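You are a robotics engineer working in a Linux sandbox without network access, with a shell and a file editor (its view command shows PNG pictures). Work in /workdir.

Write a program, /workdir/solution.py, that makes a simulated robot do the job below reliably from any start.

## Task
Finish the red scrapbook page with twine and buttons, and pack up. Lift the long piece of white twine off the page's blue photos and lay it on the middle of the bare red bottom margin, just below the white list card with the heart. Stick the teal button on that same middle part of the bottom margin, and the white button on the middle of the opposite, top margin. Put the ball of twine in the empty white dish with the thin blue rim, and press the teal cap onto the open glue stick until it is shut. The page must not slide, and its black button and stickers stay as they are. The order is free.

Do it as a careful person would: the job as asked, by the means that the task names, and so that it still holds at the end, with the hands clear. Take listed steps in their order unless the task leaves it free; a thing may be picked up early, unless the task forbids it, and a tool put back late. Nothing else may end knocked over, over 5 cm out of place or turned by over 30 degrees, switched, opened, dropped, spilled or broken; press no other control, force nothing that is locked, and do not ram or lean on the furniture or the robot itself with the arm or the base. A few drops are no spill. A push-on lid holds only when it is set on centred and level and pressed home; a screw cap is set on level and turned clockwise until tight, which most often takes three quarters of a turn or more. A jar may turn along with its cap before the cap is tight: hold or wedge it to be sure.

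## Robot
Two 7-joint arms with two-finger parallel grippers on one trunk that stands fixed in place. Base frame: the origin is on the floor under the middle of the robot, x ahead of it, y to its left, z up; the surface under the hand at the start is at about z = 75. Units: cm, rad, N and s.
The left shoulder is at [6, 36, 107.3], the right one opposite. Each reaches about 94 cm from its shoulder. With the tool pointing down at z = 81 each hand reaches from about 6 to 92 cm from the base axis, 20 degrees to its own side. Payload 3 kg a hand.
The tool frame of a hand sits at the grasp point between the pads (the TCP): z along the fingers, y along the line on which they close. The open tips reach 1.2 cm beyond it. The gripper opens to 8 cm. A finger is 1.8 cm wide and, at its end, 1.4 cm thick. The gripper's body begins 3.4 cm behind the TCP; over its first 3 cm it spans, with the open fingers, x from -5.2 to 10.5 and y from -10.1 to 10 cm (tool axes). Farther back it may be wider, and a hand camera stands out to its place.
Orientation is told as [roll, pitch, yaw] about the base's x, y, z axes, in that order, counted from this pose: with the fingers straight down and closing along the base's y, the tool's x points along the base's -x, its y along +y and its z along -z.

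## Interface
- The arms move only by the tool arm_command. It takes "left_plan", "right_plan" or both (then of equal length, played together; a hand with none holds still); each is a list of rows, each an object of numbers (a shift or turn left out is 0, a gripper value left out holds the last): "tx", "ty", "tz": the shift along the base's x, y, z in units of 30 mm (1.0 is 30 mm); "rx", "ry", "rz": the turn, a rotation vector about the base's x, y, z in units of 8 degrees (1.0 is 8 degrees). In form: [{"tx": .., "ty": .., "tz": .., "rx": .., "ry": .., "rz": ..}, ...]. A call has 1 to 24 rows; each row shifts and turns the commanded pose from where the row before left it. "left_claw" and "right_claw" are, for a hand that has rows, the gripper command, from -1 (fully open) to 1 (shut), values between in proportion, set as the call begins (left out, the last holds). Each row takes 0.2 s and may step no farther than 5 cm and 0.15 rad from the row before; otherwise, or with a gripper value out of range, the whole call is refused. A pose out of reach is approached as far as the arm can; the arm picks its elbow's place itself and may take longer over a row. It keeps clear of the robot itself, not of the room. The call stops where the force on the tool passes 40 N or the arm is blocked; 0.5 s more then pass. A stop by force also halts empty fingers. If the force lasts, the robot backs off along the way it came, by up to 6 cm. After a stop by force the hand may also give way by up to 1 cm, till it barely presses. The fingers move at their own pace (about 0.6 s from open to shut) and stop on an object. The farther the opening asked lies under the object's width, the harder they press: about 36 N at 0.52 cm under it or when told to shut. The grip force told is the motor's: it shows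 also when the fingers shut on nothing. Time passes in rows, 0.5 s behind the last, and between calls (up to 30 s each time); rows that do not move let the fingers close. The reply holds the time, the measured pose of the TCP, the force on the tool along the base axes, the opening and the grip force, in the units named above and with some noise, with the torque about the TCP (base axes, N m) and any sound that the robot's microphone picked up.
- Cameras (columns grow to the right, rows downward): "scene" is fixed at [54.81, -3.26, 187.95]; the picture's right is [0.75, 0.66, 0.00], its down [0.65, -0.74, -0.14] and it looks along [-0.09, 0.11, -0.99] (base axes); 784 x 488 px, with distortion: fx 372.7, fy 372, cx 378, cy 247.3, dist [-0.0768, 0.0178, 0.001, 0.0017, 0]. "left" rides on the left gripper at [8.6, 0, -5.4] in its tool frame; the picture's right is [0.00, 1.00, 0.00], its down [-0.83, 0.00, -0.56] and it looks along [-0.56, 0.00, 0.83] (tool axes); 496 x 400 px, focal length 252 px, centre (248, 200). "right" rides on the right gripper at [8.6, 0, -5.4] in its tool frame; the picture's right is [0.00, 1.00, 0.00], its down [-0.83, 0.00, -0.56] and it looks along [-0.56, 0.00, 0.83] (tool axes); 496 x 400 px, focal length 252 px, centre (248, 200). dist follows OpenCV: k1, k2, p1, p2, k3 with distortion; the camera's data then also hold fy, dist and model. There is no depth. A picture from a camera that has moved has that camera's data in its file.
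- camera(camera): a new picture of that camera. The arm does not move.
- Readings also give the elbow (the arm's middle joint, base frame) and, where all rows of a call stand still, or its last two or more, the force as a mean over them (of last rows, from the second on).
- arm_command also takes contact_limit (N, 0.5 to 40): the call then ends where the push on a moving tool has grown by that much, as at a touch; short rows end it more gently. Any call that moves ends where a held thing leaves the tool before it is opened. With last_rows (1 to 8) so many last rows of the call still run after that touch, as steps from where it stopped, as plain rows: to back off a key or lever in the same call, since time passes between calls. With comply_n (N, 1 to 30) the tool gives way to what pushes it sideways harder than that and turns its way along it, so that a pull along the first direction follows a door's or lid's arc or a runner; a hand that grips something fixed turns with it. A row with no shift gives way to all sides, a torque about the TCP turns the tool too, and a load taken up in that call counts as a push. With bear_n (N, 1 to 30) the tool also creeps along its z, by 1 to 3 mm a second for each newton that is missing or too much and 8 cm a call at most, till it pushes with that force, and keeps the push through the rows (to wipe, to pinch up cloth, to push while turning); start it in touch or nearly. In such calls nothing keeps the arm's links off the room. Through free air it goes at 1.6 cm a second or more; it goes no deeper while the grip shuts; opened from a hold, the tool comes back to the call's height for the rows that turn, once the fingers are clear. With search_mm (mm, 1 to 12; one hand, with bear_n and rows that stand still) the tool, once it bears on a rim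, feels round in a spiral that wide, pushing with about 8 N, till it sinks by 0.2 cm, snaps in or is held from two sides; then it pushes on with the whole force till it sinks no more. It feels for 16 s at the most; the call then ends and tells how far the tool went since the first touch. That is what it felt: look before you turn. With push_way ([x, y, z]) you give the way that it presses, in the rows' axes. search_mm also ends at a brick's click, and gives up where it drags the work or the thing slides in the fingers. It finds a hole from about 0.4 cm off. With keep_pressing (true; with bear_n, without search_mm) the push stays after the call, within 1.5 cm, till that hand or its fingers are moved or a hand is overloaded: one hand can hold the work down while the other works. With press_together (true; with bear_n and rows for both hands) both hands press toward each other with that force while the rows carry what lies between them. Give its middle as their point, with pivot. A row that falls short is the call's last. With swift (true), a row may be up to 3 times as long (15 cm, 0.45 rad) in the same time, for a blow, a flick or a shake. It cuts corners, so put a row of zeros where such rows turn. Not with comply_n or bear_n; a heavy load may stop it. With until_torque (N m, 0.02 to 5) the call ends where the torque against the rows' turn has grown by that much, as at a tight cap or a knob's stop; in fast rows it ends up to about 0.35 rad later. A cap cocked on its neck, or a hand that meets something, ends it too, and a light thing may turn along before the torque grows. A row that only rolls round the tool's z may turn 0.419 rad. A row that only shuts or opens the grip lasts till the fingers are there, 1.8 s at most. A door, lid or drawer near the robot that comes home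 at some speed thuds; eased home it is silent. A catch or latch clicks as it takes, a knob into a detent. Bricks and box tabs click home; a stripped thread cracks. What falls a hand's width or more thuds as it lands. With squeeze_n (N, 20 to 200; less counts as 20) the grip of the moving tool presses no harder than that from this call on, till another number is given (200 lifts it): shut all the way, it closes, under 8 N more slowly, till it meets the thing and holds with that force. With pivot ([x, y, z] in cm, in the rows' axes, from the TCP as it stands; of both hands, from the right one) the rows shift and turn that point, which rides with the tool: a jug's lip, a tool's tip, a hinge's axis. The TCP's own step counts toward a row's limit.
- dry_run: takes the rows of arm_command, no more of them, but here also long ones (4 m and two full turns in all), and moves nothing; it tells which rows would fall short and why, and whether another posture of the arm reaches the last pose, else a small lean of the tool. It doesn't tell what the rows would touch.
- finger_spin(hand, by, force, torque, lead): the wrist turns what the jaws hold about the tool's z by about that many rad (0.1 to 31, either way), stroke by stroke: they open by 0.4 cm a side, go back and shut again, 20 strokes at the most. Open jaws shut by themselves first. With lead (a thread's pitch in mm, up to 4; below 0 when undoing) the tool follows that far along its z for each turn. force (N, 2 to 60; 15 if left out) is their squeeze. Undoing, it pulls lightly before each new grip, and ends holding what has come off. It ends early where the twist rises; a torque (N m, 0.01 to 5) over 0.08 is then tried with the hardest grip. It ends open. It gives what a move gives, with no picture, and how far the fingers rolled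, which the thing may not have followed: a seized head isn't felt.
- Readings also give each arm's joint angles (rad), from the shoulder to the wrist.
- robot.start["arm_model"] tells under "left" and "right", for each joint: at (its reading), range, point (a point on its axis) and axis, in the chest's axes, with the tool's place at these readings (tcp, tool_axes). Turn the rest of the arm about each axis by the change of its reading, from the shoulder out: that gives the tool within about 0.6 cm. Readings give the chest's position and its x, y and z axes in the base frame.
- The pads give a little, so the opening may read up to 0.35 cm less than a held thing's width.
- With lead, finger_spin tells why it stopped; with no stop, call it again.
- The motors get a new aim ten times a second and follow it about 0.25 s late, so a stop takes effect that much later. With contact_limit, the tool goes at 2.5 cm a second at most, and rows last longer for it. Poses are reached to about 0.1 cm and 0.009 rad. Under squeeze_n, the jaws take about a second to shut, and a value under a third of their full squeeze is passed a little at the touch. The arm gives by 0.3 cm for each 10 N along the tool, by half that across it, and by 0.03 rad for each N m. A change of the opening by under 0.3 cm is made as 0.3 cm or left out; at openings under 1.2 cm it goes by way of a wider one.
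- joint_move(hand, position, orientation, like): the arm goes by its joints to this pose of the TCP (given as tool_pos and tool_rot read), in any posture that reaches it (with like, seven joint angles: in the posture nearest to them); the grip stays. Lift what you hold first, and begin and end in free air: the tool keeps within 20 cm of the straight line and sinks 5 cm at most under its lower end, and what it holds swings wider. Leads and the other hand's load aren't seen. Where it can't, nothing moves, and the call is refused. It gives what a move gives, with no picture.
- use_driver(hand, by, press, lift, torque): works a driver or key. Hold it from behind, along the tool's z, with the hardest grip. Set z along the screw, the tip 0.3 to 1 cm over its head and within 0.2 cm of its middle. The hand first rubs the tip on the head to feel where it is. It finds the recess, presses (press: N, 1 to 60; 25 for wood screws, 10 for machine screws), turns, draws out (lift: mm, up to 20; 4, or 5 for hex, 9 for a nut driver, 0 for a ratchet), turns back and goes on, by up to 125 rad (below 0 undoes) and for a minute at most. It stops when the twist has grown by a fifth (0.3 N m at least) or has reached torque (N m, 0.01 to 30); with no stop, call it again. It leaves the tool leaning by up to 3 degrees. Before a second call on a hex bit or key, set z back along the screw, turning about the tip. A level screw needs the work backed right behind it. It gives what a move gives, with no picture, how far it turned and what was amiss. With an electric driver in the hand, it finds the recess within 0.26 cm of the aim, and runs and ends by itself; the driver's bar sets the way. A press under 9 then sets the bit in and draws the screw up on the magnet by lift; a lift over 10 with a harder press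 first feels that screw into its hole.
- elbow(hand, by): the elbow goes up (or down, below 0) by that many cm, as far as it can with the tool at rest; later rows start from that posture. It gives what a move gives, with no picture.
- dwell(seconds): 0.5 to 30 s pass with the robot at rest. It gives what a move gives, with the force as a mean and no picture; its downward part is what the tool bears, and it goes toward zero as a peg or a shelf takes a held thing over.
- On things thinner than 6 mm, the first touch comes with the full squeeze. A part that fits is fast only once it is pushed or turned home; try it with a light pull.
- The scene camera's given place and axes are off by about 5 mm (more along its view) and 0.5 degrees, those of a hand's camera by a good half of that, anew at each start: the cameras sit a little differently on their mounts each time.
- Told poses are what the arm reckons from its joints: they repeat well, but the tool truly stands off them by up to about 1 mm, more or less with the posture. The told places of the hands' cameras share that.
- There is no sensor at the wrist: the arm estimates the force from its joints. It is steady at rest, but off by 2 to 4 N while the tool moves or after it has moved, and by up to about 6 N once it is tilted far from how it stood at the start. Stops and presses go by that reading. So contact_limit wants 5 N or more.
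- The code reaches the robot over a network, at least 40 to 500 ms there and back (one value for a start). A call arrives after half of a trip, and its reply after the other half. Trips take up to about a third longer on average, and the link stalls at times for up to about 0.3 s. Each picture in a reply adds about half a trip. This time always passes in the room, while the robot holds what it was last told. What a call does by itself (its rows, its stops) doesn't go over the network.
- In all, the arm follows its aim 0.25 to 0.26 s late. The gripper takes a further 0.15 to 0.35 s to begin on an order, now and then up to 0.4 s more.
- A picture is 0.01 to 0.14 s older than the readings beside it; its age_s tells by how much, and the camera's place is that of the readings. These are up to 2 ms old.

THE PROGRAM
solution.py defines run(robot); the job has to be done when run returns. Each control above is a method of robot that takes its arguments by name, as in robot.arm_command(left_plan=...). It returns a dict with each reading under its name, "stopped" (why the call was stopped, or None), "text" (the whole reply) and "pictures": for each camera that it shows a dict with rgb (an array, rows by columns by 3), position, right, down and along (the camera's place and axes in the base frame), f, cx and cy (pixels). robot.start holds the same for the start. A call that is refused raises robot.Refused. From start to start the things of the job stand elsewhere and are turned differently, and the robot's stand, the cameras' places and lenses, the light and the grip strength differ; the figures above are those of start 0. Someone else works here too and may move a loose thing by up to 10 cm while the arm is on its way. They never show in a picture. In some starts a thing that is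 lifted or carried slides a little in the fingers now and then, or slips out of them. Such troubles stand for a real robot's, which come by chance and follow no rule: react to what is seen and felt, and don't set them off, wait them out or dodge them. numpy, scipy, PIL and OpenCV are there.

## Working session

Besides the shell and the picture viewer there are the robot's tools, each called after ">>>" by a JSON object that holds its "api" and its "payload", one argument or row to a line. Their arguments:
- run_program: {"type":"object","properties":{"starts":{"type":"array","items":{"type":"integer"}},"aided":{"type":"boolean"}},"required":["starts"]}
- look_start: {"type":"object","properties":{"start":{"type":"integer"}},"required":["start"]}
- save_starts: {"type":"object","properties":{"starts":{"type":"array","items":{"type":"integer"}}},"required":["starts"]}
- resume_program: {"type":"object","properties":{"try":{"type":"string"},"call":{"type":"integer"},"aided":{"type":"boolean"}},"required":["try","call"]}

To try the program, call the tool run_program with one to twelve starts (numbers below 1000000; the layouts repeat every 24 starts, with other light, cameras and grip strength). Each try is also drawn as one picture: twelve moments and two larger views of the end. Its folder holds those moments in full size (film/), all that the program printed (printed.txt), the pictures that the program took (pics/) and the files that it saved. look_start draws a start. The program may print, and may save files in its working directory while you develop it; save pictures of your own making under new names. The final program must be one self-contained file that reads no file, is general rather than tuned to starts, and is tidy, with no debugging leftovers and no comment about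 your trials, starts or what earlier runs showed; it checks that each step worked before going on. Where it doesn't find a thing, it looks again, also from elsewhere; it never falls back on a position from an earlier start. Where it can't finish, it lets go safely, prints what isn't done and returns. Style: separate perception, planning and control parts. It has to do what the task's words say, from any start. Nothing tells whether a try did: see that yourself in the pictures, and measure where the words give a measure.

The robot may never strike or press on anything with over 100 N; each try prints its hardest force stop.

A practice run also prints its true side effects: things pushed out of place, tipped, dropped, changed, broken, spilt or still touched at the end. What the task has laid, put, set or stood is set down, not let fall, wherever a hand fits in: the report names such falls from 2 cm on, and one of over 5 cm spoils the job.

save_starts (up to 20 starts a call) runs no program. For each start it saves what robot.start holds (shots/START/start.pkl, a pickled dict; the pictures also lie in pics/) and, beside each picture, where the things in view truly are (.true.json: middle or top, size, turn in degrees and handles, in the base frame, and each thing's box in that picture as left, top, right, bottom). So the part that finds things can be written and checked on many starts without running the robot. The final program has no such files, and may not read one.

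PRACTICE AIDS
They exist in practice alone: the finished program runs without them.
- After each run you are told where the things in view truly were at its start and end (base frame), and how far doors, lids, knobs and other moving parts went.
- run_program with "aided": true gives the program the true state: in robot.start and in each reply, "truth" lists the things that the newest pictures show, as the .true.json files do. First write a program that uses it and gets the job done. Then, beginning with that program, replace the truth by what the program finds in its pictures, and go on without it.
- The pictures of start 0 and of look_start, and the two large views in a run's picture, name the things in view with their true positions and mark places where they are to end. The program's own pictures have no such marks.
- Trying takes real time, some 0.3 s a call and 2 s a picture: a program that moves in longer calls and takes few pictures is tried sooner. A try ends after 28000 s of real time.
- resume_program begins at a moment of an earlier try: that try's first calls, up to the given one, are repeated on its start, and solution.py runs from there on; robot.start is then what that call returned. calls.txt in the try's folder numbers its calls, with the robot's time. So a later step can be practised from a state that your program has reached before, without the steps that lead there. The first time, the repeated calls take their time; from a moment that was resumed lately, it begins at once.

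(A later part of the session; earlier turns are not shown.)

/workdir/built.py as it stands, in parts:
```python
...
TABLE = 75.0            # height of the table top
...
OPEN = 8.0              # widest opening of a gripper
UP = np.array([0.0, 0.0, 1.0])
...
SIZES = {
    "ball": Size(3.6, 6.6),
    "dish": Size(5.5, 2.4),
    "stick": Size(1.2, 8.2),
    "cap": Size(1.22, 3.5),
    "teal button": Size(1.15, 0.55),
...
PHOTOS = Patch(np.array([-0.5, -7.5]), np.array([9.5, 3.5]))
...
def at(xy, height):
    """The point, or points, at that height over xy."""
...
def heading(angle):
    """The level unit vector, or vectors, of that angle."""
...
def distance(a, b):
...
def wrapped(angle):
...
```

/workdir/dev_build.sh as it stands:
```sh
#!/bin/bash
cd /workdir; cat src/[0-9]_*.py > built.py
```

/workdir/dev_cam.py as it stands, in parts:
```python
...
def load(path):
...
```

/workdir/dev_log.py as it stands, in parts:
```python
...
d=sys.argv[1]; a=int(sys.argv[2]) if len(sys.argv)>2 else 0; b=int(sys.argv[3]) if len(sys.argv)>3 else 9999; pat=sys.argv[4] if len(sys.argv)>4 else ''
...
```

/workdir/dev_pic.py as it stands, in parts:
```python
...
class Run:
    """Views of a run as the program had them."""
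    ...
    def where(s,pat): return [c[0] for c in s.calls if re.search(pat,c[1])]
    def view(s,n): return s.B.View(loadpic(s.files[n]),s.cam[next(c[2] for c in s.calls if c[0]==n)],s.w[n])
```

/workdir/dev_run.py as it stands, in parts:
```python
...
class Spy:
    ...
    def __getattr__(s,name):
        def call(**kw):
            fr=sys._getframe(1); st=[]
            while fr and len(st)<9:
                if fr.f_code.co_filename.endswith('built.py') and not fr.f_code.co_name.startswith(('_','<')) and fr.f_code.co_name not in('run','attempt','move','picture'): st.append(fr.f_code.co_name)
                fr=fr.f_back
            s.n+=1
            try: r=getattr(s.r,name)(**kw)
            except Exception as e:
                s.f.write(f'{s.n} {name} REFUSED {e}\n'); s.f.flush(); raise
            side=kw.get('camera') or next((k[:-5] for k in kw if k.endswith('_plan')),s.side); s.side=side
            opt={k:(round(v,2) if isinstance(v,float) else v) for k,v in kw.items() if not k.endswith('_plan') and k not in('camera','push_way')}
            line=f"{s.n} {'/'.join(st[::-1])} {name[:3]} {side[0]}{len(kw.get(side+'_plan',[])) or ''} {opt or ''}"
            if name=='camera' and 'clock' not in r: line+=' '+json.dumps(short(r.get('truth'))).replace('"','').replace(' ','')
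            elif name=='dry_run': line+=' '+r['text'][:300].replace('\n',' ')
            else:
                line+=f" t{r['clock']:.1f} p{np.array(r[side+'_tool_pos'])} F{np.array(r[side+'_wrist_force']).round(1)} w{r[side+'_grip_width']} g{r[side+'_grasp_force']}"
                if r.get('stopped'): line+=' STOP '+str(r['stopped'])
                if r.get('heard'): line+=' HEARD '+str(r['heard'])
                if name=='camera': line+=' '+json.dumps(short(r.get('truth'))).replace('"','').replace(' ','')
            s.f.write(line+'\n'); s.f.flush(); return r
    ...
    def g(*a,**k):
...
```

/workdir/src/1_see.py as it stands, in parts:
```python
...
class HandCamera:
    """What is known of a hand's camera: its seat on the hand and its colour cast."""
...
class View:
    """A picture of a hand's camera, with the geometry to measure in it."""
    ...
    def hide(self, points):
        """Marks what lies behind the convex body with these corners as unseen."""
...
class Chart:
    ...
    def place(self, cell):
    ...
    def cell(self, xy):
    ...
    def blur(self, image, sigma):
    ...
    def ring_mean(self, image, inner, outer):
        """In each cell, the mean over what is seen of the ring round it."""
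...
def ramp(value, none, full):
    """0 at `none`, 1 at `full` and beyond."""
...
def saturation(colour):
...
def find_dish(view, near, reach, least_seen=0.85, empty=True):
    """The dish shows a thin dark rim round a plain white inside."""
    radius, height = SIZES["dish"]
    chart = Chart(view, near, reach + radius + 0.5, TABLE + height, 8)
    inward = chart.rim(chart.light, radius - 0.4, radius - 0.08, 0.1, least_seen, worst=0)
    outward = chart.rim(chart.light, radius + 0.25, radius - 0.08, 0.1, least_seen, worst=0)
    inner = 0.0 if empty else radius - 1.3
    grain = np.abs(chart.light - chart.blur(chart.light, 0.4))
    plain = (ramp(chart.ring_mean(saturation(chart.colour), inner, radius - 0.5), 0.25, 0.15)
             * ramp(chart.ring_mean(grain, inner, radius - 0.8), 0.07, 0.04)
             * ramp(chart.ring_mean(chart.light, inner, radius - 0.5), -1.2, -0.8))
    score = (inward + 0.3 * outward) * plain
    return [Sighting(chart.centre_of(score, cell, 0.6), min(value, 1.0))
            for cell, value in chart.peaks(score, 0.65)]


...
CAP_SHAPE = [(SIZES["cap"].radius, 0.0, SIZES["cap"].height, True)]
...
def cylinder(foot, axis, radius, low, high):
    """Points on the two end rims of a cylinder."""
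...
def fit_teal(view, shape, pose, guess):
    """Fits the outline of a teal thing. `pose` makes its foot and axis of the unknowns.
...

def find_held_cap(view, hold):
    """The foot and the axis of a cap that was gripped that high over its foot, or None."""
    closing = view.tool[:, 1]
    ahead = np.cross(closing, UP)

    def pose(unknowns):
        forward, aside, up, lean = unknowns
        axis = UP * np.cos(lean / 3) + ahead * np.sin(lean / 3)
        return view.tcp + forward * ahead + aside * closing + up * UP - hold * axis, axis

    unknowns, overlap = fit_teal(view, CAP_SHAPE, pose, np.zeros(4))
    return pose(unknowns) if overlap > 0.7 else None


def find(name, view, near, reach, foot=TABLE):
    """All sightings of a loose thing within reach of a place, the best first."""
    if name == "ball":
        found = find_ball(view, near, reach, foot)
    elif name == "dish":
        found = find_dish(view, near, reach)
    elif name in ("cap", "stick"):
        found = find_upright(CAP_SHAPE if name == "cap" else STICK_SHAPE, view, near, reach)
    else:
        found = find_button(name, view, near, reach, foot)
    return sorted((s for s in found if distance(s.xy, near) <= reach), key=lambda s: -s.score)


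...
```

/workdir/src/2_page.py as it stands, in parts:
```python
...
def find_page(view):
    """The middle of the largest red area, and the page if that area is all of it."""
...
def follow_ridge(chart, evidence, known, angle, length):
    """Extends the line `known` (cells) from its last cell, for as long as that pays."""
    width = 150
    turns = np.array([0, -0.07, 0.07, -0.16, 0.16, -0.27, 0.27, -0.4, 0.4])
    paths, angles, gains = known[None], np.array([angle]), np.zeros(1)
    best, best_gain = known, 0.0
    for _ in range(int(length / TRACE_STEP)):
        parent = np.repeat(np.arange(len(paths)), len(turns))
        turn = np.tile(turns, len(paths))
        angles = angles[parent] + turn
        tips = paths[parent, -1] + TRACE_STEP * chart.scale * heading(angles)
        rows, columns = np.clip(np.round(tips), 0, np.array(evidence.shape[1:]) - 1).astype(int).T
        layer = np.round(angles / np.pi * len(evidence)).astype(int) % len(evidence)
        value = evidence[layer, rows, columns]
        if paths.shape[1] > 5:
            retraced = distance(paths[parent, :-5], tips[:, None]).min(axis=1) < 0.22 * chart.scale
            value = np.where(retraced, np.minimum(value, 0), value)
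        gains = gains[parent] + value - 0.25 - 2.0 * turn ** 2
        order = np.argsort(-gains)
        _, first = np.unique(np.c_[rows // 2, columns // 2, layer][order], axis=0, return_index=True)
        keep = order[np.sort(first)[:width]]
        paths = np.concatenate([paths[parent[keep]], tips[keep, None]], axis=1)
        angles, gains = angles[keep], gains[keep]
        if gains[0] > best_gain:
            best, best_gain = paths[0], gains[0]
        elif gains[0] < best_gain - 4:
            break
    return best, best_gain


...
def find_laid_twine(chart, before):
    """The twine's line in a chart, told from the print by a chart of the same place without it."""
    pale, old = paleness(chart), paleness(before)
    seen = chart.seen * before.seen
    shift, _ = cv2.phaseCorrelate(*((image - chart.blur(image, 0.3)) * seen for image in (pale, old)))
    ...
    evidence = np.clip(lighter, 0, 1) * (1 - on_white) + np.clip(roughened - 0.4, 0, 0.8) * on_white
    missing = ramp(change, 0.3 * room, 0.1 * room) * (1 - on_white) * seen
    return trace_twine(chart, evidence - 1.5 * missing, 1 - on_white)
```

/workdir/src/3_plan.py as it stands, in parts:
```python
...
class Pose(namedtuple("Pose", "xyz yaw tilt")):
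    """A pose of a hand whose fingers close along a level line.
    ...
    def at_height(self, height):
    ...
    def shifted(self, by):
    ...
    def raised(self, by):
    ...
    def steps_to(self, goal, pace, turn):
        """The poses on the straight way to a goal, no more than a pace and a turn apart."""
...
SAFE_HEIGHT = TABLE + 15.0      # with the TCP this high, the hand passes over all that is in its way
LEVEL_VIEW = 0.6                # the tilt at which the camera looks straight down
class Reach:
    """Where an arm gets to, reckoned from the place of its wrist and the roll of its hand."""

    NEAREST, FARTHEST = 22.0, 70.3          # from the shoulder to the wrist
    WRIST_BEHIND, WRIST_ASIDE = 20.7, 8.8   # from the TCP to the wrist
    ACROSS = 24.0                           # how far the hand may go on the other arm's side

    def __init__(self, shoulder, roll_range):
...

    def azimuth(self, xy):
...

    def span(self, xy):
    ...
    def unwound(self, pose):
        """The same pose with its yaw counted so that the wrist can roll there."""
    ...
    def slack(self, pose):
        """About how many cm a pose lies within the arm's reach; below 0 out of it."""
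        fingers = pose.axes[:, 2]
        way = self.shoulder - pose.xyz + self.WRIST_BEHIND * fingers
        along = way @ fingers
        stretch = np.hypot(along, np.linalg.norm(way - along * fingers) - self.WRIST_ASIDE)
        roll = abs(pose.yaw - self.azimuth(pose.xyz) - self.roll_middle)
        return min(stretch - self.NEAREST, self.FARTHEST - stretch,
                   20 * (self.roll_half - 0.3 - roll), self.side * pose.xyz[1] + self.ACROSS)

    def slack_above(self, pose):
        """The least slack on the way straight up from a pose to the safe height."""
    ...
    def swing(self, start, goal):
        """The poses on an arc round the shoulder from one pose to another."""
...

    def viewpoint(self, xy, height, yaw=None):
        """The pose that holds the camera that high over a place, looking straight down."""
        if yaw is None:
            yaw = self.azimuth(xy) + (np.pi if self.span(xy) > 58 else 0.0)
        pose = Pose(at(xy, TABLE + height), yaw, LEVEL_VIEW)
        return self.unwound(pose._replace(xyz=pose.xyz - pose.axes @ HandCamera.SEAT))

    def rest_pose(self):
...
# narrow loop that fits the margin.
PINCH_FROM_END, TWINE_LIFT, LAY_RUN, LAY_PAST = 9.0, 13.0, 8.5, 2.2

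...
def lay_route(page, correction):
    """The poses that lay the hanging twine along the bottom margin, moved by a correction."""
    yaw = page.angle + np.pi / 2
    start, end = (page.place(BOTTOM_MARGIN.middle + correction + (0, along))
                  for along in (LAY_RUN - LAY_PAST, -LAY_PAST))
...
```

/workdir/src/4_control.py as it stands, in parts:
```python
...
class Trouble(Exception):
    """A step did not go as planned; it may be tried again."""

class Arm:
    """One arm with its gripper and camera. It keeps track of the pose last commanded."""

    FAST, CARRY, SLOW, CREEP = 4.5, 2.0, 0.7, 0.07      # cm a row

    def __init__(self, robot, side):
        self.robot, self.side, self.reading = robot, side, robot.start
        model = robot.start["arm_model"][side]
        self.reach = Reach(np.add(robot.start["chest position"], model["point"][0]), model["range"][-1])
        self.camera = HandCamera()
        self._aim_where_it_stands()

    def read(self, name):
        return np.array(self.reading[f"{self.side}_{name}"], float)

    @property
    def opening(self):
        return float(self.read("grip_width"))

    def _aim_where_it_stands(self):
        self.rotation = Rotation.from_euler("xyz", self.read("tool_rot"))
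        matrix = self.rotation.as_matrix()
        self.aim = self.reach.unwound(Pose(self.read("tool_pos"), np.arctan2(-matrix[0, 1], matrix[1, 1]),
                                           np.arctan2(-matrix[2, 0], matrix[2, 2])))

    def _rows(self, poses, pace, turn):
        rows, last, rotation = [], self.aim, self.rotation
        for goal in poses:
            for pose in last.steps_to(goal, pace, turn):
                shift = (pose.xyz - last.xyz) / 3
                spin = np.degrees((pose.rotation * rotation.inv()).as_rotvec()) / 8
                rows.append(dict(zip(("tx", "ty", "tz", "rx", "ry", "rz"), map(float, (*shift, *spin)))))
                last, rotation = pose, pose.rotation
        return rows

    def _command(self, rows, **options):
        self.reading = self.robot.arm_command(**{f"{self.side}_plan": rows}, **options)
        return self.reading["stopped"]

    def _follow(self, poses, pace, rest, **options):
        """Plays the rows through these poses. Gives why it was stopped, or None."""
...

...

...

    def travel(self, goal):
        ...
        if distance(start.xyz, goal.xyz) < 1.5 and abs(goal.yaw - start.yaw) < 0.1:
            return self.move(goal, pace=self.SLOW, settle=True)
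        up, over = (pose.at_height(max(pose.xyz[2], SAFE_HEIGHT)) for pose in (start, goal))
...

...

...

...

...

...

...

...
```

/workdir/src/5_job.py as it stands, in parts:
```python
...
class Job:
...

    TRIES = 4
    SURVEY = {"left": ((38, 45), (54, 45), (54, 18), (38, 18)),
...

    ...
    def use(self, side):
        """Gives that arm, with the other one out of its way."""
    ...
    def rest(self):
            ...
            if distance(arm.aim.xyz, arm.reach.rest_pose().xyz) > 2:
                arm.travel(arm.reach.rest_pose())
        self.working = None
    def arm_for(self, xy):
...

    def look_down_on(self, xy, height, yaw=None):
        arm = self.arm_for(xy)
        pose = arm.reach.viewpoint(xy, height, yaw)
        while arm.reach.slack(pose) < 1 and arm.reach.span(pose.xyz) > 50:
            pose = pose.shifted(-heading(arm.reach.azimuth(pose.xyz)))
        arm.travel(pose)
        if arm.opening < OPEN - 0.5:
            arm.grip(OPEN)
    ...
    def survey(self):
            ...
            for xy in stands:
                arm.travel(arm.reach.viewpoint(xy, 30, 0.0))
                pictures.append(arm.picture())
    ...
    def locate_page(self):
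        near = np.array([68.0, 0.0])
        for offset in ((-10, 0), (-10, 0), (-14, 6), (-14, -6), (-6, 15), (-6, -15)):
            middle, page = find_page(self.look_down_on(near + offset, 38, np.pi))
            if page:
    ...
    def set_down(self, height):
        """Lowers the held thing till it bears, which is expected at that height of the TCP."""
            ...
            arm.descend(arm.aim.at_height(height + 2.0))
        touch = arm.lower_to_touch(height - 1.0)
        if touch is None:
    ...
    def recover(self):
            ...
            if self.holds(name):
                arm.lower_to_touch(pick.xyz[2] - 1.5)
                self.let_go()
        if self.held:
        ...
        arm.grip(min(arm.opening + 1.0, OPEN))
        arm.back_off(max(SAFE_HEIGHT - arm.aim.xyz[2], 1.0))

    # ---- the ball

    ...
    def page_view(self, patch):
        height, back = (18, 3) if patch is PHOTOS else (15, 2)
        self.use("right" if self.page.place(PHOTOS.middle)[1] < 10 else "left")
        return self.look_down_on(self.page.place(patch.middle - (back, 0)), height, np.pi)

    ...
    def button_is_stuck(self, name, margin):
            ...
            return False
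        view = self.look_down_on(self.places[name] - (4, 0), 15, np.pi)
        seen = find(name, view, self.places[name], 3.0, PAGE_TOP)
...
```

View /workdir/view/a.png

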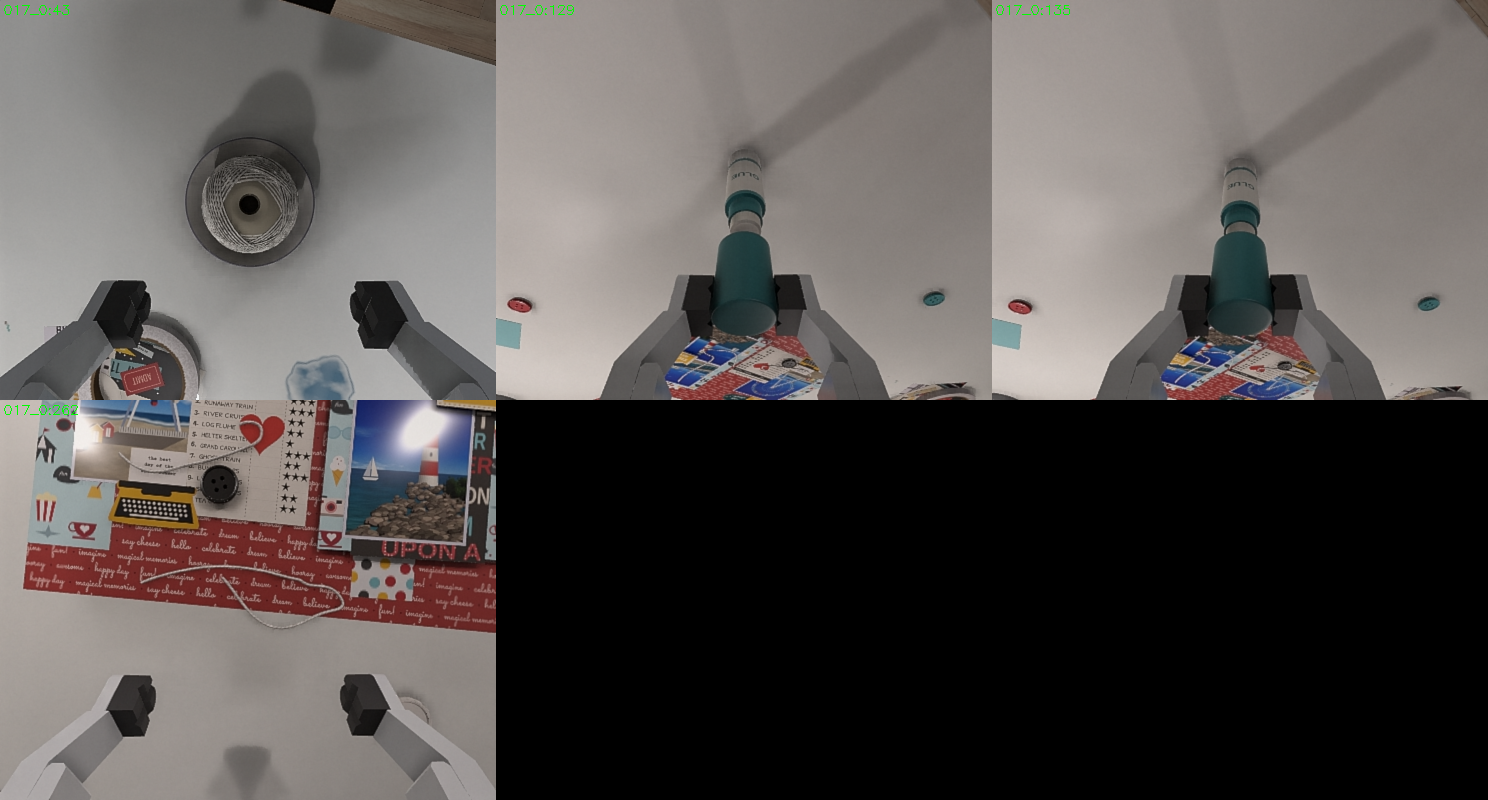

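```bash
cd /workdir && grep -m1 -o "STOP.*" runs/017_start0/log.txt; python - <<'E'
import re
def sub(p,a,b,n=1):
    s=open(p).read(); assert a in s,(p,a); open(p,'w').write(s.replace(a,b))
P='/workdir/src/3_plan.py'
sub(P,'''    WRIST_BEHIND, WRIST_ASIDE = 20.7, 8.8   # from the TCP to the wrist
''','''    WRIST_BEHIND, WRIST_ASIDE = 20.7, 8.8   # from the TCP to the wrist
    UPPER_ARM, FOREARM, KINK = 32.7, 39.3, 0.21     # the forearm's axis dips by KINK under its line
''')
sub(P,'''        way = self.shoulder - pose.xyz + self.WRIST_BEHIND * fingers
        along = way @ fingers
        stretch = np.hypot(along, np.linalg.norm(way - along * fingers) - self.WRIST_ASIDE)
        roll = abs(pose.yaw - self.azimuth(pose.xyz) - self.roll_middle)
        return min(stretch - self.NEAREST, self.FARTHEST - stretch,
                   20 * (self.roll_half - 0.3 - roll), self.side * pose.xyz[1] + self.ACROSS)
''','''        flange = pose.xyz - self.WRIST_BEHIND * fingers - self.shoulder
        aside = flange - (flange @ fingers) * fingers
        wrist = flange - self.WRIST_ASIDE * aside / np.linalg.norm(aside)
        stretch = np.linalg.norm(wrist)
        roll = abs(pose.yaw - self.azimuth(pose.xyz) - self.roll_middle)
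        return min(stretch - self.NEAREST, self.FARTHEST - stretch, 12 * (self._bend(wrist, fingers) - 0.1),
                   20 * (self.roll_half - 0.3 - roll), self.side * pose.xyz[1] + self.ACROSS)

    def _bend(self, wrist, fingers):
        """How far the hand is bent down from the forearm. A straight wrist would flip over."""
        stretch, level = np.linalg.norm(wrist), np.linalg.norm(wrist[:2])
        cosine = (stretch ** 2 + self.FOREARM ** 2 - self.UPPER_ARM ** 2) / (2 * stretch * self.FOREARM)
        pitch = np.arctan2(wrist[2], level) - np.arccos(min(cosine, 1.0)) - self.KINK
        return np.append(np.sin(pitch) * wrist[:2] / level, -np.cos(pitch)) @ fingers
''')
sub(P,'''    def viewpoint(self, xy, height, yaw=None):
        """The pose that holds the camera that high over a place, looking straight down."""
        if yaw is None:
            yaw = self.azimuth(xy) + (np.pi if self.span(xy) > 58 else 0.0)
        pose = Pose(at(xy, TABLE + height), yaw, LEVEL_VIEW)
        return self.unwound(pose._replace(xyz=pose.xyz - pose.axes @ HandCamera.SEAT))
''','''    def viewpoint(self, xy, height):
        """A pose that has the camera that high, looking straight down on a place or near it."""
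        inward = -heading(self.azimuth(xy))
        for back in np.arange(0, 40, 2.0):
            rated = []
            for turn in wrapped(np.arange(16) * np.pi / 8):
                yaw = self.azimuth(xy) + turn
                pose = Pose(at(xy + back * inward + 0.08 * height * heading(yaw), TABLE + height),
                            yaw, LEVEL_VIEW)
                pose = self.unwound(pose._replace(xyz=pose.xyz - pose.axes @ HandCamera.SEAT))
                rated.append((min(self.slack_above(pose), 3.0) - 0.3 * abs(turn), pose))
            merit, pose = max(rated, key=lambda pair: pair[0])
            if merit > 0.5:
                break
        return pose
''')
C='/workdir/src/4_control.py'
s=open(C).read()
a=s.index('class Arm:'); 
s=s[:a]+'''class Arm:
    """One arm with its gripper and camera.

    Rows are steps from the pose last commanded, so the arm keeps `base`, where it takes that
    pose to be. `aim` is where the hand is meant to be.
    """

    FAST, CARRY, SLOW, CREEP = 4.5, 2.0, 0.7, 0.07      # cm a row

    def __init__(self, robot, side):
        self.robot, self.side, self.reading = robot, side, robot.start
        model = robot.start["arm_model"][side]
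        self.reach = Reach(np.add(robot.start["chest position"], model["point"][0]), model["range"][-1])
        self.easy_posture = model["at"]
        self.camera = HandCamera()
        self.aim = self._rebase()

    def read(self, name):
        return np.array(self.reading[f"{self.side}_{name}"], float)

    @property
    def opening(self):
        return float(self.read("grip_width"))

    def _rebase(self):
        """Goes on from the pose that the arm reads, and gives it."""
        self.base_rotation = Rotation.from_euler("xyz", self.read("tool_rot"))
        matrix = self.base_rotation.as_matrix()
        self.base = self.reach.unwound(Pose(self.read("tool_pos"), np.arctan2(-matrix[0, 1], matrix[1, 1]),
                                            np.arctan2(-matrix[2, 0], matrix[2, 2])))
        return self.base

    def _rows(self, poses, pace, turn):
        rows, last, rotation = [], self.base, self.base_rotation
        for goal in poses:
            for pose in last.steps_to(goal, pace, turn):
                shift = (pose.xyz - last.xyz) / 3
                spin = np.degrees((pose.rotation * rotation.inv()).as_rotvec()) / 8
                rows.append(dict(zip(("tx", "ty", "tz", "rx", "ry", "rz"), map(float, (*shift, *spin)))))
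                last, rotation = pose, pose.rotation
        return rows

    def _command(self, rows, **options):
        self.reading = self.robot.arm_command(**{f"{self.side}_plan": rows}, **options)
        return self.reading["stopped"]

    def _follow(self, poses, pace, rest, **options):
        """Plays the rows through these poses. Gives why it was stopped, or None."""
        rows = self._rows(poses, pace, 0.14 if pace >= self.CARRY else 0.08) + [{}] * rest
        for first in range(0, len(rows), 24):
            stopped = self._command(rows[first:first + 24], **options)
            if stopped:
                self.aim = self._rebase()
                return stopped
        self.aim, self.base, self.base_rotation = poses[-1], poses[-1], poses[-1].rotation
        return None

    def reaches(self, *poses):
        """Whether the arm can go through these poses from where it is."""
        reply = self.robot.dry_run(**{f"{self.side}_plan": self._rows(poses, 40.0, 0.7)[:24]})
        return "fall short" not in reply["text"]

    def move(self, *poses, pace=FAST, **options):
        """Moves through poses in free air, and settles at the last."""
        stopped = self._follow(poses, pace, 2, **options)
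        stands = self._rebase()
        turned = (self.base_rotation * self.aim.rotation.inv()).magnitude()
        if stopped or distance(stands.xyz, self.aim.xyz) > 0.5 or turned > 0.05:
            self.aim = stands
            raise Trouble(f"the {self.side} hand did not get to {np.round(poses[-1].xyz, 1)}: "
                          f"{stopped or 'it fell short'}")

    def travel(self, goal):
        """Goes to a pose; unless that is close, by way of the safe height."""
        start = self.aim
        if distance(start.xyz, goal.xyz) < 1.5 and abs(goal.yaw - start.yaw) < 0.1:
            return self.move(goal, pace=self.SLOW)
        up, over = (pose.at_height(max(pose.xyz[2], SAFE_HEIGHT)) for pose in (start, goal))
        return self.move(up, *self.reach.swing(up, over), goal)

    def descend(self, pose):
        """Goes down to a pose among things, ready to stop at a touch."""
        self.move(pose, pace=0.4, contact_limit=8.0)

    def lower_to_touch(self, lowest):
        """Creeps down till it touches. Gives the TCP's height then, or None."""
        stopped = self._follow([self.aim.at_height(lowest)], self.CREEP, 0, contact_limit=5.0)
        return float(self.aim.xyz[2]) if stopped else None

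    def press(self, force):
        """Presses straight down for a moment on what it touches. Gives the TCP's height then."""
        self._command([{}] * 8, bear_n=force, push_way=[0.0, 0.0, -1.0])
        self.aim = self._rebase()
        return float(self.aim.xyz[2])

    def back_off(self, height):
        """Rises by about so much after a touch or a push."""
        self._follow([self.aim.raised(height)], self.SLOW, 2)
        self.aim = self._rebase()

    def go_to_rest(self):
        """Goes to the pose of rest; from a twisted posture, by the joints."""
        rest = self.reach.rest_pose()
        try:
            self.travel(rest)
        except Trouble:
            self.back_off(max(rest.xyz[2] - self.aim.xyz[2], 0.5))
            self.reading = self.robot.joint_move(hand=self.side, position=rest.xyz.tolist(),
                                                 orientation=[0.0, 0.0, 0.0], like=self.easy_posture)
            self.aim = self._rebase()

    def grip(self, opening, squeeze=200):
        """Sets the fingers and gives the opening that they come to."""
        self._command([{}], squeeze_n=squeeze, **{f"{self.side}_claw": float(1 - 2 * opening / OPEN)})
        return self.opening

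    def picture(self):
        return self.robot.camera(camera=self.side)["pictures"][self.side]

    def look(self):
        return View(self.picture(), self.camera, self.opening)


'''
open(C,'w').write(s)
J='/workdir/src/5_job.py'
s=open(J).read().replace(', settle=True','')
s=s.replace('arm.travel(arm.reach.rest_pose())','arm.go_to_rest()')
s=s.replace('''    def look_down_on(self, xy, height, yaw=None):
        arm = self.arm_for(xy)
        pose = arm.reach.viewpoint(xy, height, yaw)
        while arm.reach.slack(pose) < 1 and arm.reach.span(pose.xyz) > 50:
            pose = pose.shifted(-heading(arm.reach.azimuth(pose.xyz)))
        arm.travel(pose)
''','''    def look_down_on(self, xy, height, arm=None):
        arm = arm or self.arm_for(xy)
        arm.travel(arm.reach.viewpoint(xy, height))
''')
s=s.replace('arm.reach.viewpoint(xy, 30, 0.0)','arm.reach.viewpoint(np.array(xy), 30)')
s=s.replace('''((-10, 0), (-10, 0), (-14, 6), (-14, -6), (-6, 15), (-6, -15)):
            middle, page = find_page(self.look_down_on(near + offset, 38, np.pi))''','''((0, 0), (0, 0), (-6, 4), (-6, -4), (0, 18), (0, -18)):
            middle, page = find_page(self.look_down_on(near + offset, 40))''')
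s=s.replace('''        height, back = (18, 3) if patch is PHOTOS else (15, 2)
        self.use("right" if self.page.place(PHOTOS.middle)[1] < 10 else "left")
        return self.look_down_on(self.page.place(patch.middle - (back, 0)), height, np.pi)''','''        arm = self.use("right" if self.page.place(PHOTOS.middle)[1] < 10 else "left")
        return self.look_down_on(self.page.place(patch.middle), 18, arm)''')
s=s.replace("self.places[name] - (4, 0), 15, np.pi)","self.places[name], 15)")
s=s.replace('''        arm.back_off(max(SAFE_HEIGHT - arm.aim.xyz[2], 1.0))
''','''        arm.back_off(max(SAFE_HEIGHT - arm.aim.xyz[2], 1.0))
        self.rest()
''')
s=s.replace('''        touch = arm.lower_to_touch(height - 1.0)''','''        touch = arm.lower_to_touch(height - 1.0)''')
s=s.replace('''                arm.lower_to_touch(pick.xyz[2] - 1.5)
''','''                self.set_down(pick.xyz[2])
''')
open(J,'w').write(s)
S='/workdir/src/1_see.py'
sub(S,'''    inner = 0.0 if empty else radius - 1.3
    grain = np.abs(chart.light - chart.blur(chart.light, 0.4))
    plain = (ramp(chart.ring_mean(saturation(chart.colour), inner, radius - 0.5), 0.25, 0.15)
             * ramp(chart.ring_mean(grain, inner, radius - 0.8), 0.07, 0.04)
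             * ramp(chart.ring_mean(chart.light, inner, radius - 0.5), -1.2, -0.8))
    score = (inward + 0.3 * outward) * plain
''','''    if empty:
        grain = np.abs(chart.light - chart.blur(chart.light, 0.4))
        score = ((inward + 0.3 * outward)
                 * ramp(chart.ring_mean(saturation(chart.colour), 0.0, radius - 0.5), 0.25, 0.15)
                 * ramp(chart.ring_mean(grain, 0.0, radius - 0.8), 0.07, 0.04)
                 * ramp(chart.ring_mean(chart.light, 0.0, radius - 0.5), -1.2, -0.8))
    else:
        score = 0.6 * (inward + outward)
''')
sub(S,'"""The dish shows a thin dark rim round a plain white inside."""','"""The dish shows a thin dark rim; while it is empty, round a plain white inside."""')
s=open(S).read(); a=s.index('def find_held_cap'); b=s.index('def find(name')
s=s[:a]+'''def find_held_cap(view, hold):
    """The foot and the axis of a cap that was gripped that high over its foot, or None."""
    radius, height = SIZES["cap"]
    foot = view.tcp - hold * UP
    view.hide(cylinder(foot, UP, radius + 0.3, height - 0.3, height + 0.3))     # its top may gleam
    xy, overlap = fit_teal(view, CAP_SHAPE, lambda xy: (at(xy, foot[2]), UP), foot[:2])
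    return (at(xy, foot[2]), UP) if overlap > 0.7 else None


'''+s[b:]
open(S,'w').write(s)
G='/workdir/src/2_page.py'
sub(G,"missing = ramp(change, 0.3 * room, 0.1 * room) *","missing = ramp(change / (room + 0.01), 0.3, 0.1) *")
sub(G,'''        value = evidence[layer, rows, columns]
''','''        value = np.where(distance(np.c_[rows, columns], tips) < 1, evidence[layer, rows, columns], -1)
''')
sub('/workdir/dev_run.py',"g{r[side+'_grasp_force']}\"","g{r[side+'_grasp_force']} q{np.array(r[side+'_joint angles'])[[2,4,5]].round(1)}\"")
sub('/workdir/dev_log.py',"rest=re.sub(r' g[\\d.]+','',rest)","rest=re.sub(r' g[\\d.]+','',rest); rest=rest if 'Q' in pat else re.sub(r' q\\[.*?\\]','',rest)")
E
./dev_build.sh; python - <<'E'
import sys; sys.path.insert(0,'/workdir')
from dev_pic import *; import built as B, pickle
np.set_printoptions(precision=2,suppress=True)
R=Run('017_0')
for n in R.where('line_up'):
    v=R.view(n); r=B.find_held_cap(v,3.06); print(n,r and r[0]-v.tcp,R.truth[n]['cap']-v.tcp)
v=R.view(43); print(B.find_dish(v,(41,46),11,0.6,False),B.find('ball',v,(41,46),2,B.DISH_FLOOR))
for c,b,r in pickle.load(open('runs/017_start0/charts.pkl','rb')):
    l=B.find_laid_twine(c,b); print(l is not None and (len(l),l.mean(0)))
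im=np.clip(c.colour*150,0,255).astype(np.uint8).copy()
for p in c.cell(l): cv2.circle(im,(int(p[1]),int(p[0])),1,(0,255,0),-1)
cv2.imwrite('view/a.png',im[::-1,::-1,::-1])
E
python dev_plan.py | cut -c1-230
```

```text
STOP stopped in row 7 (left hand): the force on the tool changed by as much as was asked; the commanded pose now lies on the row's line, as far along as the tool got
129 [-0.04  0.   -3.06] [-0.13 -0.08 -1.29]
131 [-0.05 -0.03 -3.06] [-0.1  -0.08 -1.38]
133 [-0.04 -0.02 -3.06] [-0.12 -0.04 -1.34]
135 [-0.04 -0.02 -3.06] [-0.08 -0.07 -1.36]
163 [-0.1  -0.06 -3.06] [-0.21 -0.08 -1.34]
165 [-0.1  -0.06 -3.06] [-0.15 -0.08 -1.35]
192 [ 0.03  0.03 -3.06] [-0.01 -0.01 -1.32]
194 [ 0.02  0.02 -3.06] [-0.08  0.01 -1.34]
196 [ 0.02  0.02 -3.06] [-0.05 -0.06 -1.32]
223 [ 0.05  0.03 -3.06] [-0.13  0.03 -1.25]
225 [ 0.05  0.03 -3.06] [-0.1  -0.06 -1.25]
227 [ 0.03  0.05 -3.06] [-0.16 -0.01 -1.24]
[Sighting(xy=array([40.87, 46.62]), score=0.8575838804244995)] [Sighting(xy=array([41.05, 46.6 ]), score=1.0)]
(111, array([55.83,  5.28]))
(111, array([55.8 ,  5.31]))
0 ball l t0.30 y0.0>-0.0 c4.5 s5.9,5.7 h4 | cap r t0.30 y-0.5>-0.0 c3.2 s4.8,6.9 h9 | teal r t0.00 y-0.0>-0.8 c6.2 s4.3,5.6 h2 | whit r t0.45 y0.0>3.1 c4.4 s9.0,0.8 h2 | [-0. -0.] 0.6s
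1 ball l t0.30 y0.0>0.0 c8.7 s6.6,6.0 h4 | cap r t0.30 y0.3>0.0 c2.5 s5.7,6.4 h9 | teal l t0.00 y0.0>0.5 c9.0 s2.5,6.3 h2 | whit r t0.45 y0.0>3.1 c5.4 s8.2,1.1 h2 | [-0. -0.] 0.4s
2 ball l t0.60 y-0.0>0.0 c3.9 s4.8,9.0 h4 | cap r t0.30 y0.0>0.0 c5.7 s5.4,6.4 h9 | teal r t0.00 y-0.3>-0.8 c3.1 s4.1,5.6 h7 | whit r t0.45 y0.0>3.1 c5.3 s8.9,0.8 h2 | [-0. -0.] 0.6s
3 ball l t0.30 y0.0>0.0 c6.6 s5.4,4.2 h4 | cap r t0.00 y0.3>0.0 c3.4 s0.3,3.5 h9 | teal r t0.00 y-0.8>-0.8 c2.0 s3.5,5.6 h3 | whit r t0.45 y0.0>3.1 c3.6 s9.0,0.9 h3 | [-0. -0.] 0.6s
4 ball l t0.30 y0.0>0.0 c4.5 s4.8,6.2 h4 | cap r t0.30 y-0.0>0.0 c3.7 s5.4,6.4 h9 | teal r t0.00 y0.0>-0.8 c7.6 s3.6,5.6 h2 | whit r t0.45 y0.0>3.1 c5.2 s8.9,0.8 h2 | [-0. -0.] 0.6s
5 ball l t0.30 y0.0>-0.0 c6.3 s5.6,5.4 h4 | cap r t0.30 y-0.0>0.0 c3.0 s5.4,6.5 h9 | teal r t0.00 y0.0>-0.8 c9.0 s4.3,5.6 h2 | whit r t0.45 y0.0>3.1 c6.0 s7.9,0.8 h2 | [-0. -0.] 0.6s
6 ball l t0.30 y0.0>0.0 c7.1 s6.0,5.2 h4 | cap r t0.30 y-0.3>0.0 c3.3 s5.2,6.7 h9 | teal r t0.00 y0.3>-0.8 c2.4 s4.1,5.6 h2 | whit r t0.45 y0.0>3.1 c3.6 s9.0,0.8 h3 | [-0. -0.] 0.6s
7 ball l t0.30 y0.0>0.0 c4.0 s5.5,3.9 h4 | cap r t0.00 y0.3>-0.0 c3.5 s0.3,3.5 h9 | teal l t0.30 y0.0>0.5 c5.3 s5.6,8.0 h3 | whit r t0.45 y0.0>3.1 c4.8 s8.7,0.9 h2 | [-0. -0.] 0.6s
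8 ball l t0.30 y0.0>0.0 c8.0 s5.2,5.6 h4 | cap r t0.30 y-0.3>0.0 c2.3 s6.0,7.1 h9 | teal l t0.00 y0.0>0.3 c5.0 s2.4,5.2 h2 | whit r t0.70 y0.0>3.1 c4.1 s8.2,0.0 h2 | [-0.6 -2. ] 0.6s
9 ball l t0.45 y0.0>0.0 c6.2 s7.1,2.9 h4 | cap r t0.30 y-0.0>0.0 c3.9 s5.4,2.1 h9 | teal r t0.00 y0.0>-0.8 c9.0 s2.2,5.6 h2 | whit r t0.45 y0.0>3.1 c9.0 s8.1,0.8 h2 | [-0. -0.] 0.6s
10 ball l t0.45 y0.0>0.0 c7.4 s2.8,7.7 h4 | cap r t0.70 y-1.0>0.0 c1.9 s6.5,9.0 h9 | teal r t0.00 y0.0>-0.8 c3.2 s2.6,5.6 h3 | whit r t0.45 y0.0>3.1 c4.6 s9.0,0.8 h3 | [-0. -0.] 0.6s
11 ball l t0.30 y0.0>-0.0 c3.7 s7.0,2.6 h4 | cap r t0.30 y0.0>0.0 c2.5 s5.1,5.0 h9 | teal r t0.00 y0.0>-0.5 c9.0 s1.6,4.4 h2 | whit r t0.30 y0.0>3.1 c4.0 s4.8,2.6 h2 | [-0. -0.] 0.6s
12 ball l t0.30 y0.0>-0.0 c5.0 s5.8,5.3 h4 | cap r t0.30 y-0.3>0.0 c1.9 s5.5,6.8 h9 | teal r t0.00 y0.0>-0.8 c6.2 s3.1,6.4 h2 | whit l t0.45 y0.0>3.1 c3.6 s8.4,2.5 h3 | [-0. -0.] 0.6s
13 ball l t0.30 y0.0>0.0 c6.3 s7.8,5.3 h4 | cap r t0.30 y-0.0>0.0 c3.7 s5.9,6.4 h9 | teal r t0.00 y0.0>-0.5 c9.0 s4.1,5.9 h2 | whit r t0.70 y-0.0>3.1 c5.9 s9.0,0.4 h2 | [-0. -0.] 0.6s
14 ball l t0.30 y0.0>0.0 c9.0 s5.3,6.3 h4 | cap r t0.30 y-0.5>0.0 c1.6 s4.8,6.8 h9 | teal r t0.00 y0.0>-0.8 c9.0 s0.9,5.6 h2 | whit r t0.60 y1.0>2.6 c2.5 s4.4,1.4 h11 | [-0. -0.] 0.7s
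15 ball l t0.30 y0.0>-0.0 c3.0 s5.5,5.2 h4 | cap r t0.30 y-0.0>0.0 c2.4 s5.4,6.6 h9 | teal r t0.00 y0.0>-0.8 c4.1 s3.5,5.6 h2 | whit r t0.45 y0.0>3.1 c6.2 s8.7,0.8 h2 | [-0. -0.] 0.6s
16 ball l t0.30 y0.0>0.0 c5.7 s4.9,2.3 h4 | cap l t0.00 y0.3>0.0 c2.5 s5.0,5.7 h9 | teal r t0.00 y0.0>-0.8 c4.1 s3.5,6.4 h2 | whit l t0.45 y0.0>3.1 c3.4 s8.9,2.5 h2 | [-0. -0.] 0.6s
17 ball l t0.30 y0.0>0.0 c2.9 s6.0,5.5 h4 | cap r t0.45 y0.3>0.0 c2.1 s7.4,8.2 h9 | teal r t0.00 y0.0>-0.8 c9.0 s3.3,6.4 h2 | whit l t0.45 y0.5>3.1 c3.5 s9.0,2.5 h2 | [-0. -0.] 0.6s
18 ball l t0.30 y0.0>0.0 c7.4 s5.7,6.0 h4 | cap r t0.45 y0.0>-0.0 c8.3 s7.3,4.9 h9 | teal r t0.00 y-0.0>-0.8 c5.1 s4.9,5.6 h2 | whit r t0.45 y0.0>3.1 c3.5 s9.0,0.8 h2 | [-0. -0.] 0.6s
19 ball l t0.30 y0.0>0.0 c9.0 s5.6,5.6 h4 | cap l t0.00 y-0.3>0.0 c3.2 s5.0,5.1 h9 | teal l t0.30 y0.0>0.3 c7.2 s5.1,7.9 h2 | whit l t0.45 y0.0>3.1 c6.9 s5.6,2.5 h2 | [-0. -0.] 0.6s
20 ball l t0.30 y0.0>0.0 c4.4 s3.0,6.0 h4 | cap r t0.30 y-0.0>0.0 c2.7 s5.2,3.0 h9 | teal r t0.00 y0.0>-0.8 c4.1 s1.7,4.9 h2 | whit r t0.45 y0.0>3.1 c7.6 s8.1,2.8 h3 | [-0. -0.] 0.6s
21 ball l t0.45 y0.0>0.0 c3.9 s4.4,6.7 h4 | cap r t0.45 y0.0>0.0 c4.9 s7.1,4.7 h9 | teal r t0.00 y0.0>-0.8 c9.0 s1.8,5.0 h2 | whit r t0.45 y0.0>3.1 c2.6 s6.5,2.7 h2 | [-0. -0.] 0.5s
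22 ball l t0.30 y-0.0>0.0 c6.8 s5.7,3.8 h4 | cap r t0.30 y0.0>0.0 c4.8 s5.4,2.8 h9 | teal l t0.30 y0.0>0.5 c3.1 s4.8,8.0 h3 | whit r t0.45 y0.0>3.1 c3.8 s7.8,0.9 h3 | [-0. -0.] 0.6s
23 ball l t0.30 y0.0>0.0 c9.0 s5.3,5.3 h4 | cap r t0.30 y-0.5>0.0 c1.8 s4.8,6.9 h9 | teal l t0.00 y0.0>0.5 c8.3 s2.1,4.3 h2 | whit r t0.45 y0.8>3.1 c2.2 s6.4,0.9 h2 | [-0. -0.] 0.6s
```

View /workdir/view/a.png

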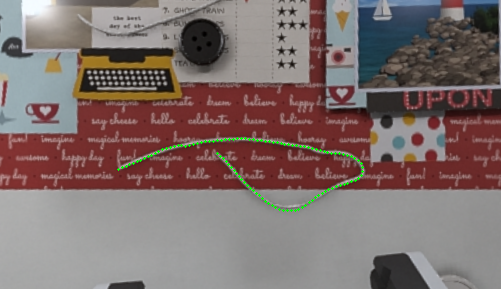

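```bash
cd /workdir && python - <<'E'
def sub(p,a,b,n=1):
    s=open(p).read(); assert a in s,(p,a); open(p,'w').write(s.replace(a,b))
P='/workdir/src/3_plan.py'
sub(P,"PINCH_FROM_END, TWINE_LIFT, LAY_RUN, LAY_PAST = 9.0, 13.0, 8.5, 2.2","PINCH_FROM_END, TWINE_LIFT, LAY_RUN, LAY_PAST, LAY_UP, LAY_TURN = 9.0, 13.0, 8.5, 2.2, 0.9, 0.0")
sub(P,"yaw = page.angle + np.pi / 2\n","yaw = page.angle + np.pi / 2 + LAY_TURN\n")
sub(P,"correction + (0, along))","correction + (LAY_UP, along))")
sub('/workdir/src/5_job.py',"    TRIES = 4","    TRIES = 3")
E
./dev_build.sh; cat > solution.py <<'E'
import sys; sys.path.insert(0,'/workdir')
import dev_run, built as B
V={1:(9,8.5,0),2:(9,8.5,0),3:(8,8.5,0),4:(7,8.5,0),5:(9.8,8.5,0),6:(9,7,0),7:(9,10,0),8:(9,8.5,-0.3),10:(9,8.5,0.3),14:(8,7,0),17:(9,8.5,0.6),23:(8,10,0)}
def tweak(n,spy):
    B.PINCH_FROM_END,B.LAY_RUN,B.LAY_TURN=V[n]; spy.f.write(f'variant {V[n]}\n')
def run(robot): dev_run.run(robot,tweak)
E
```

```text
(no output)
```

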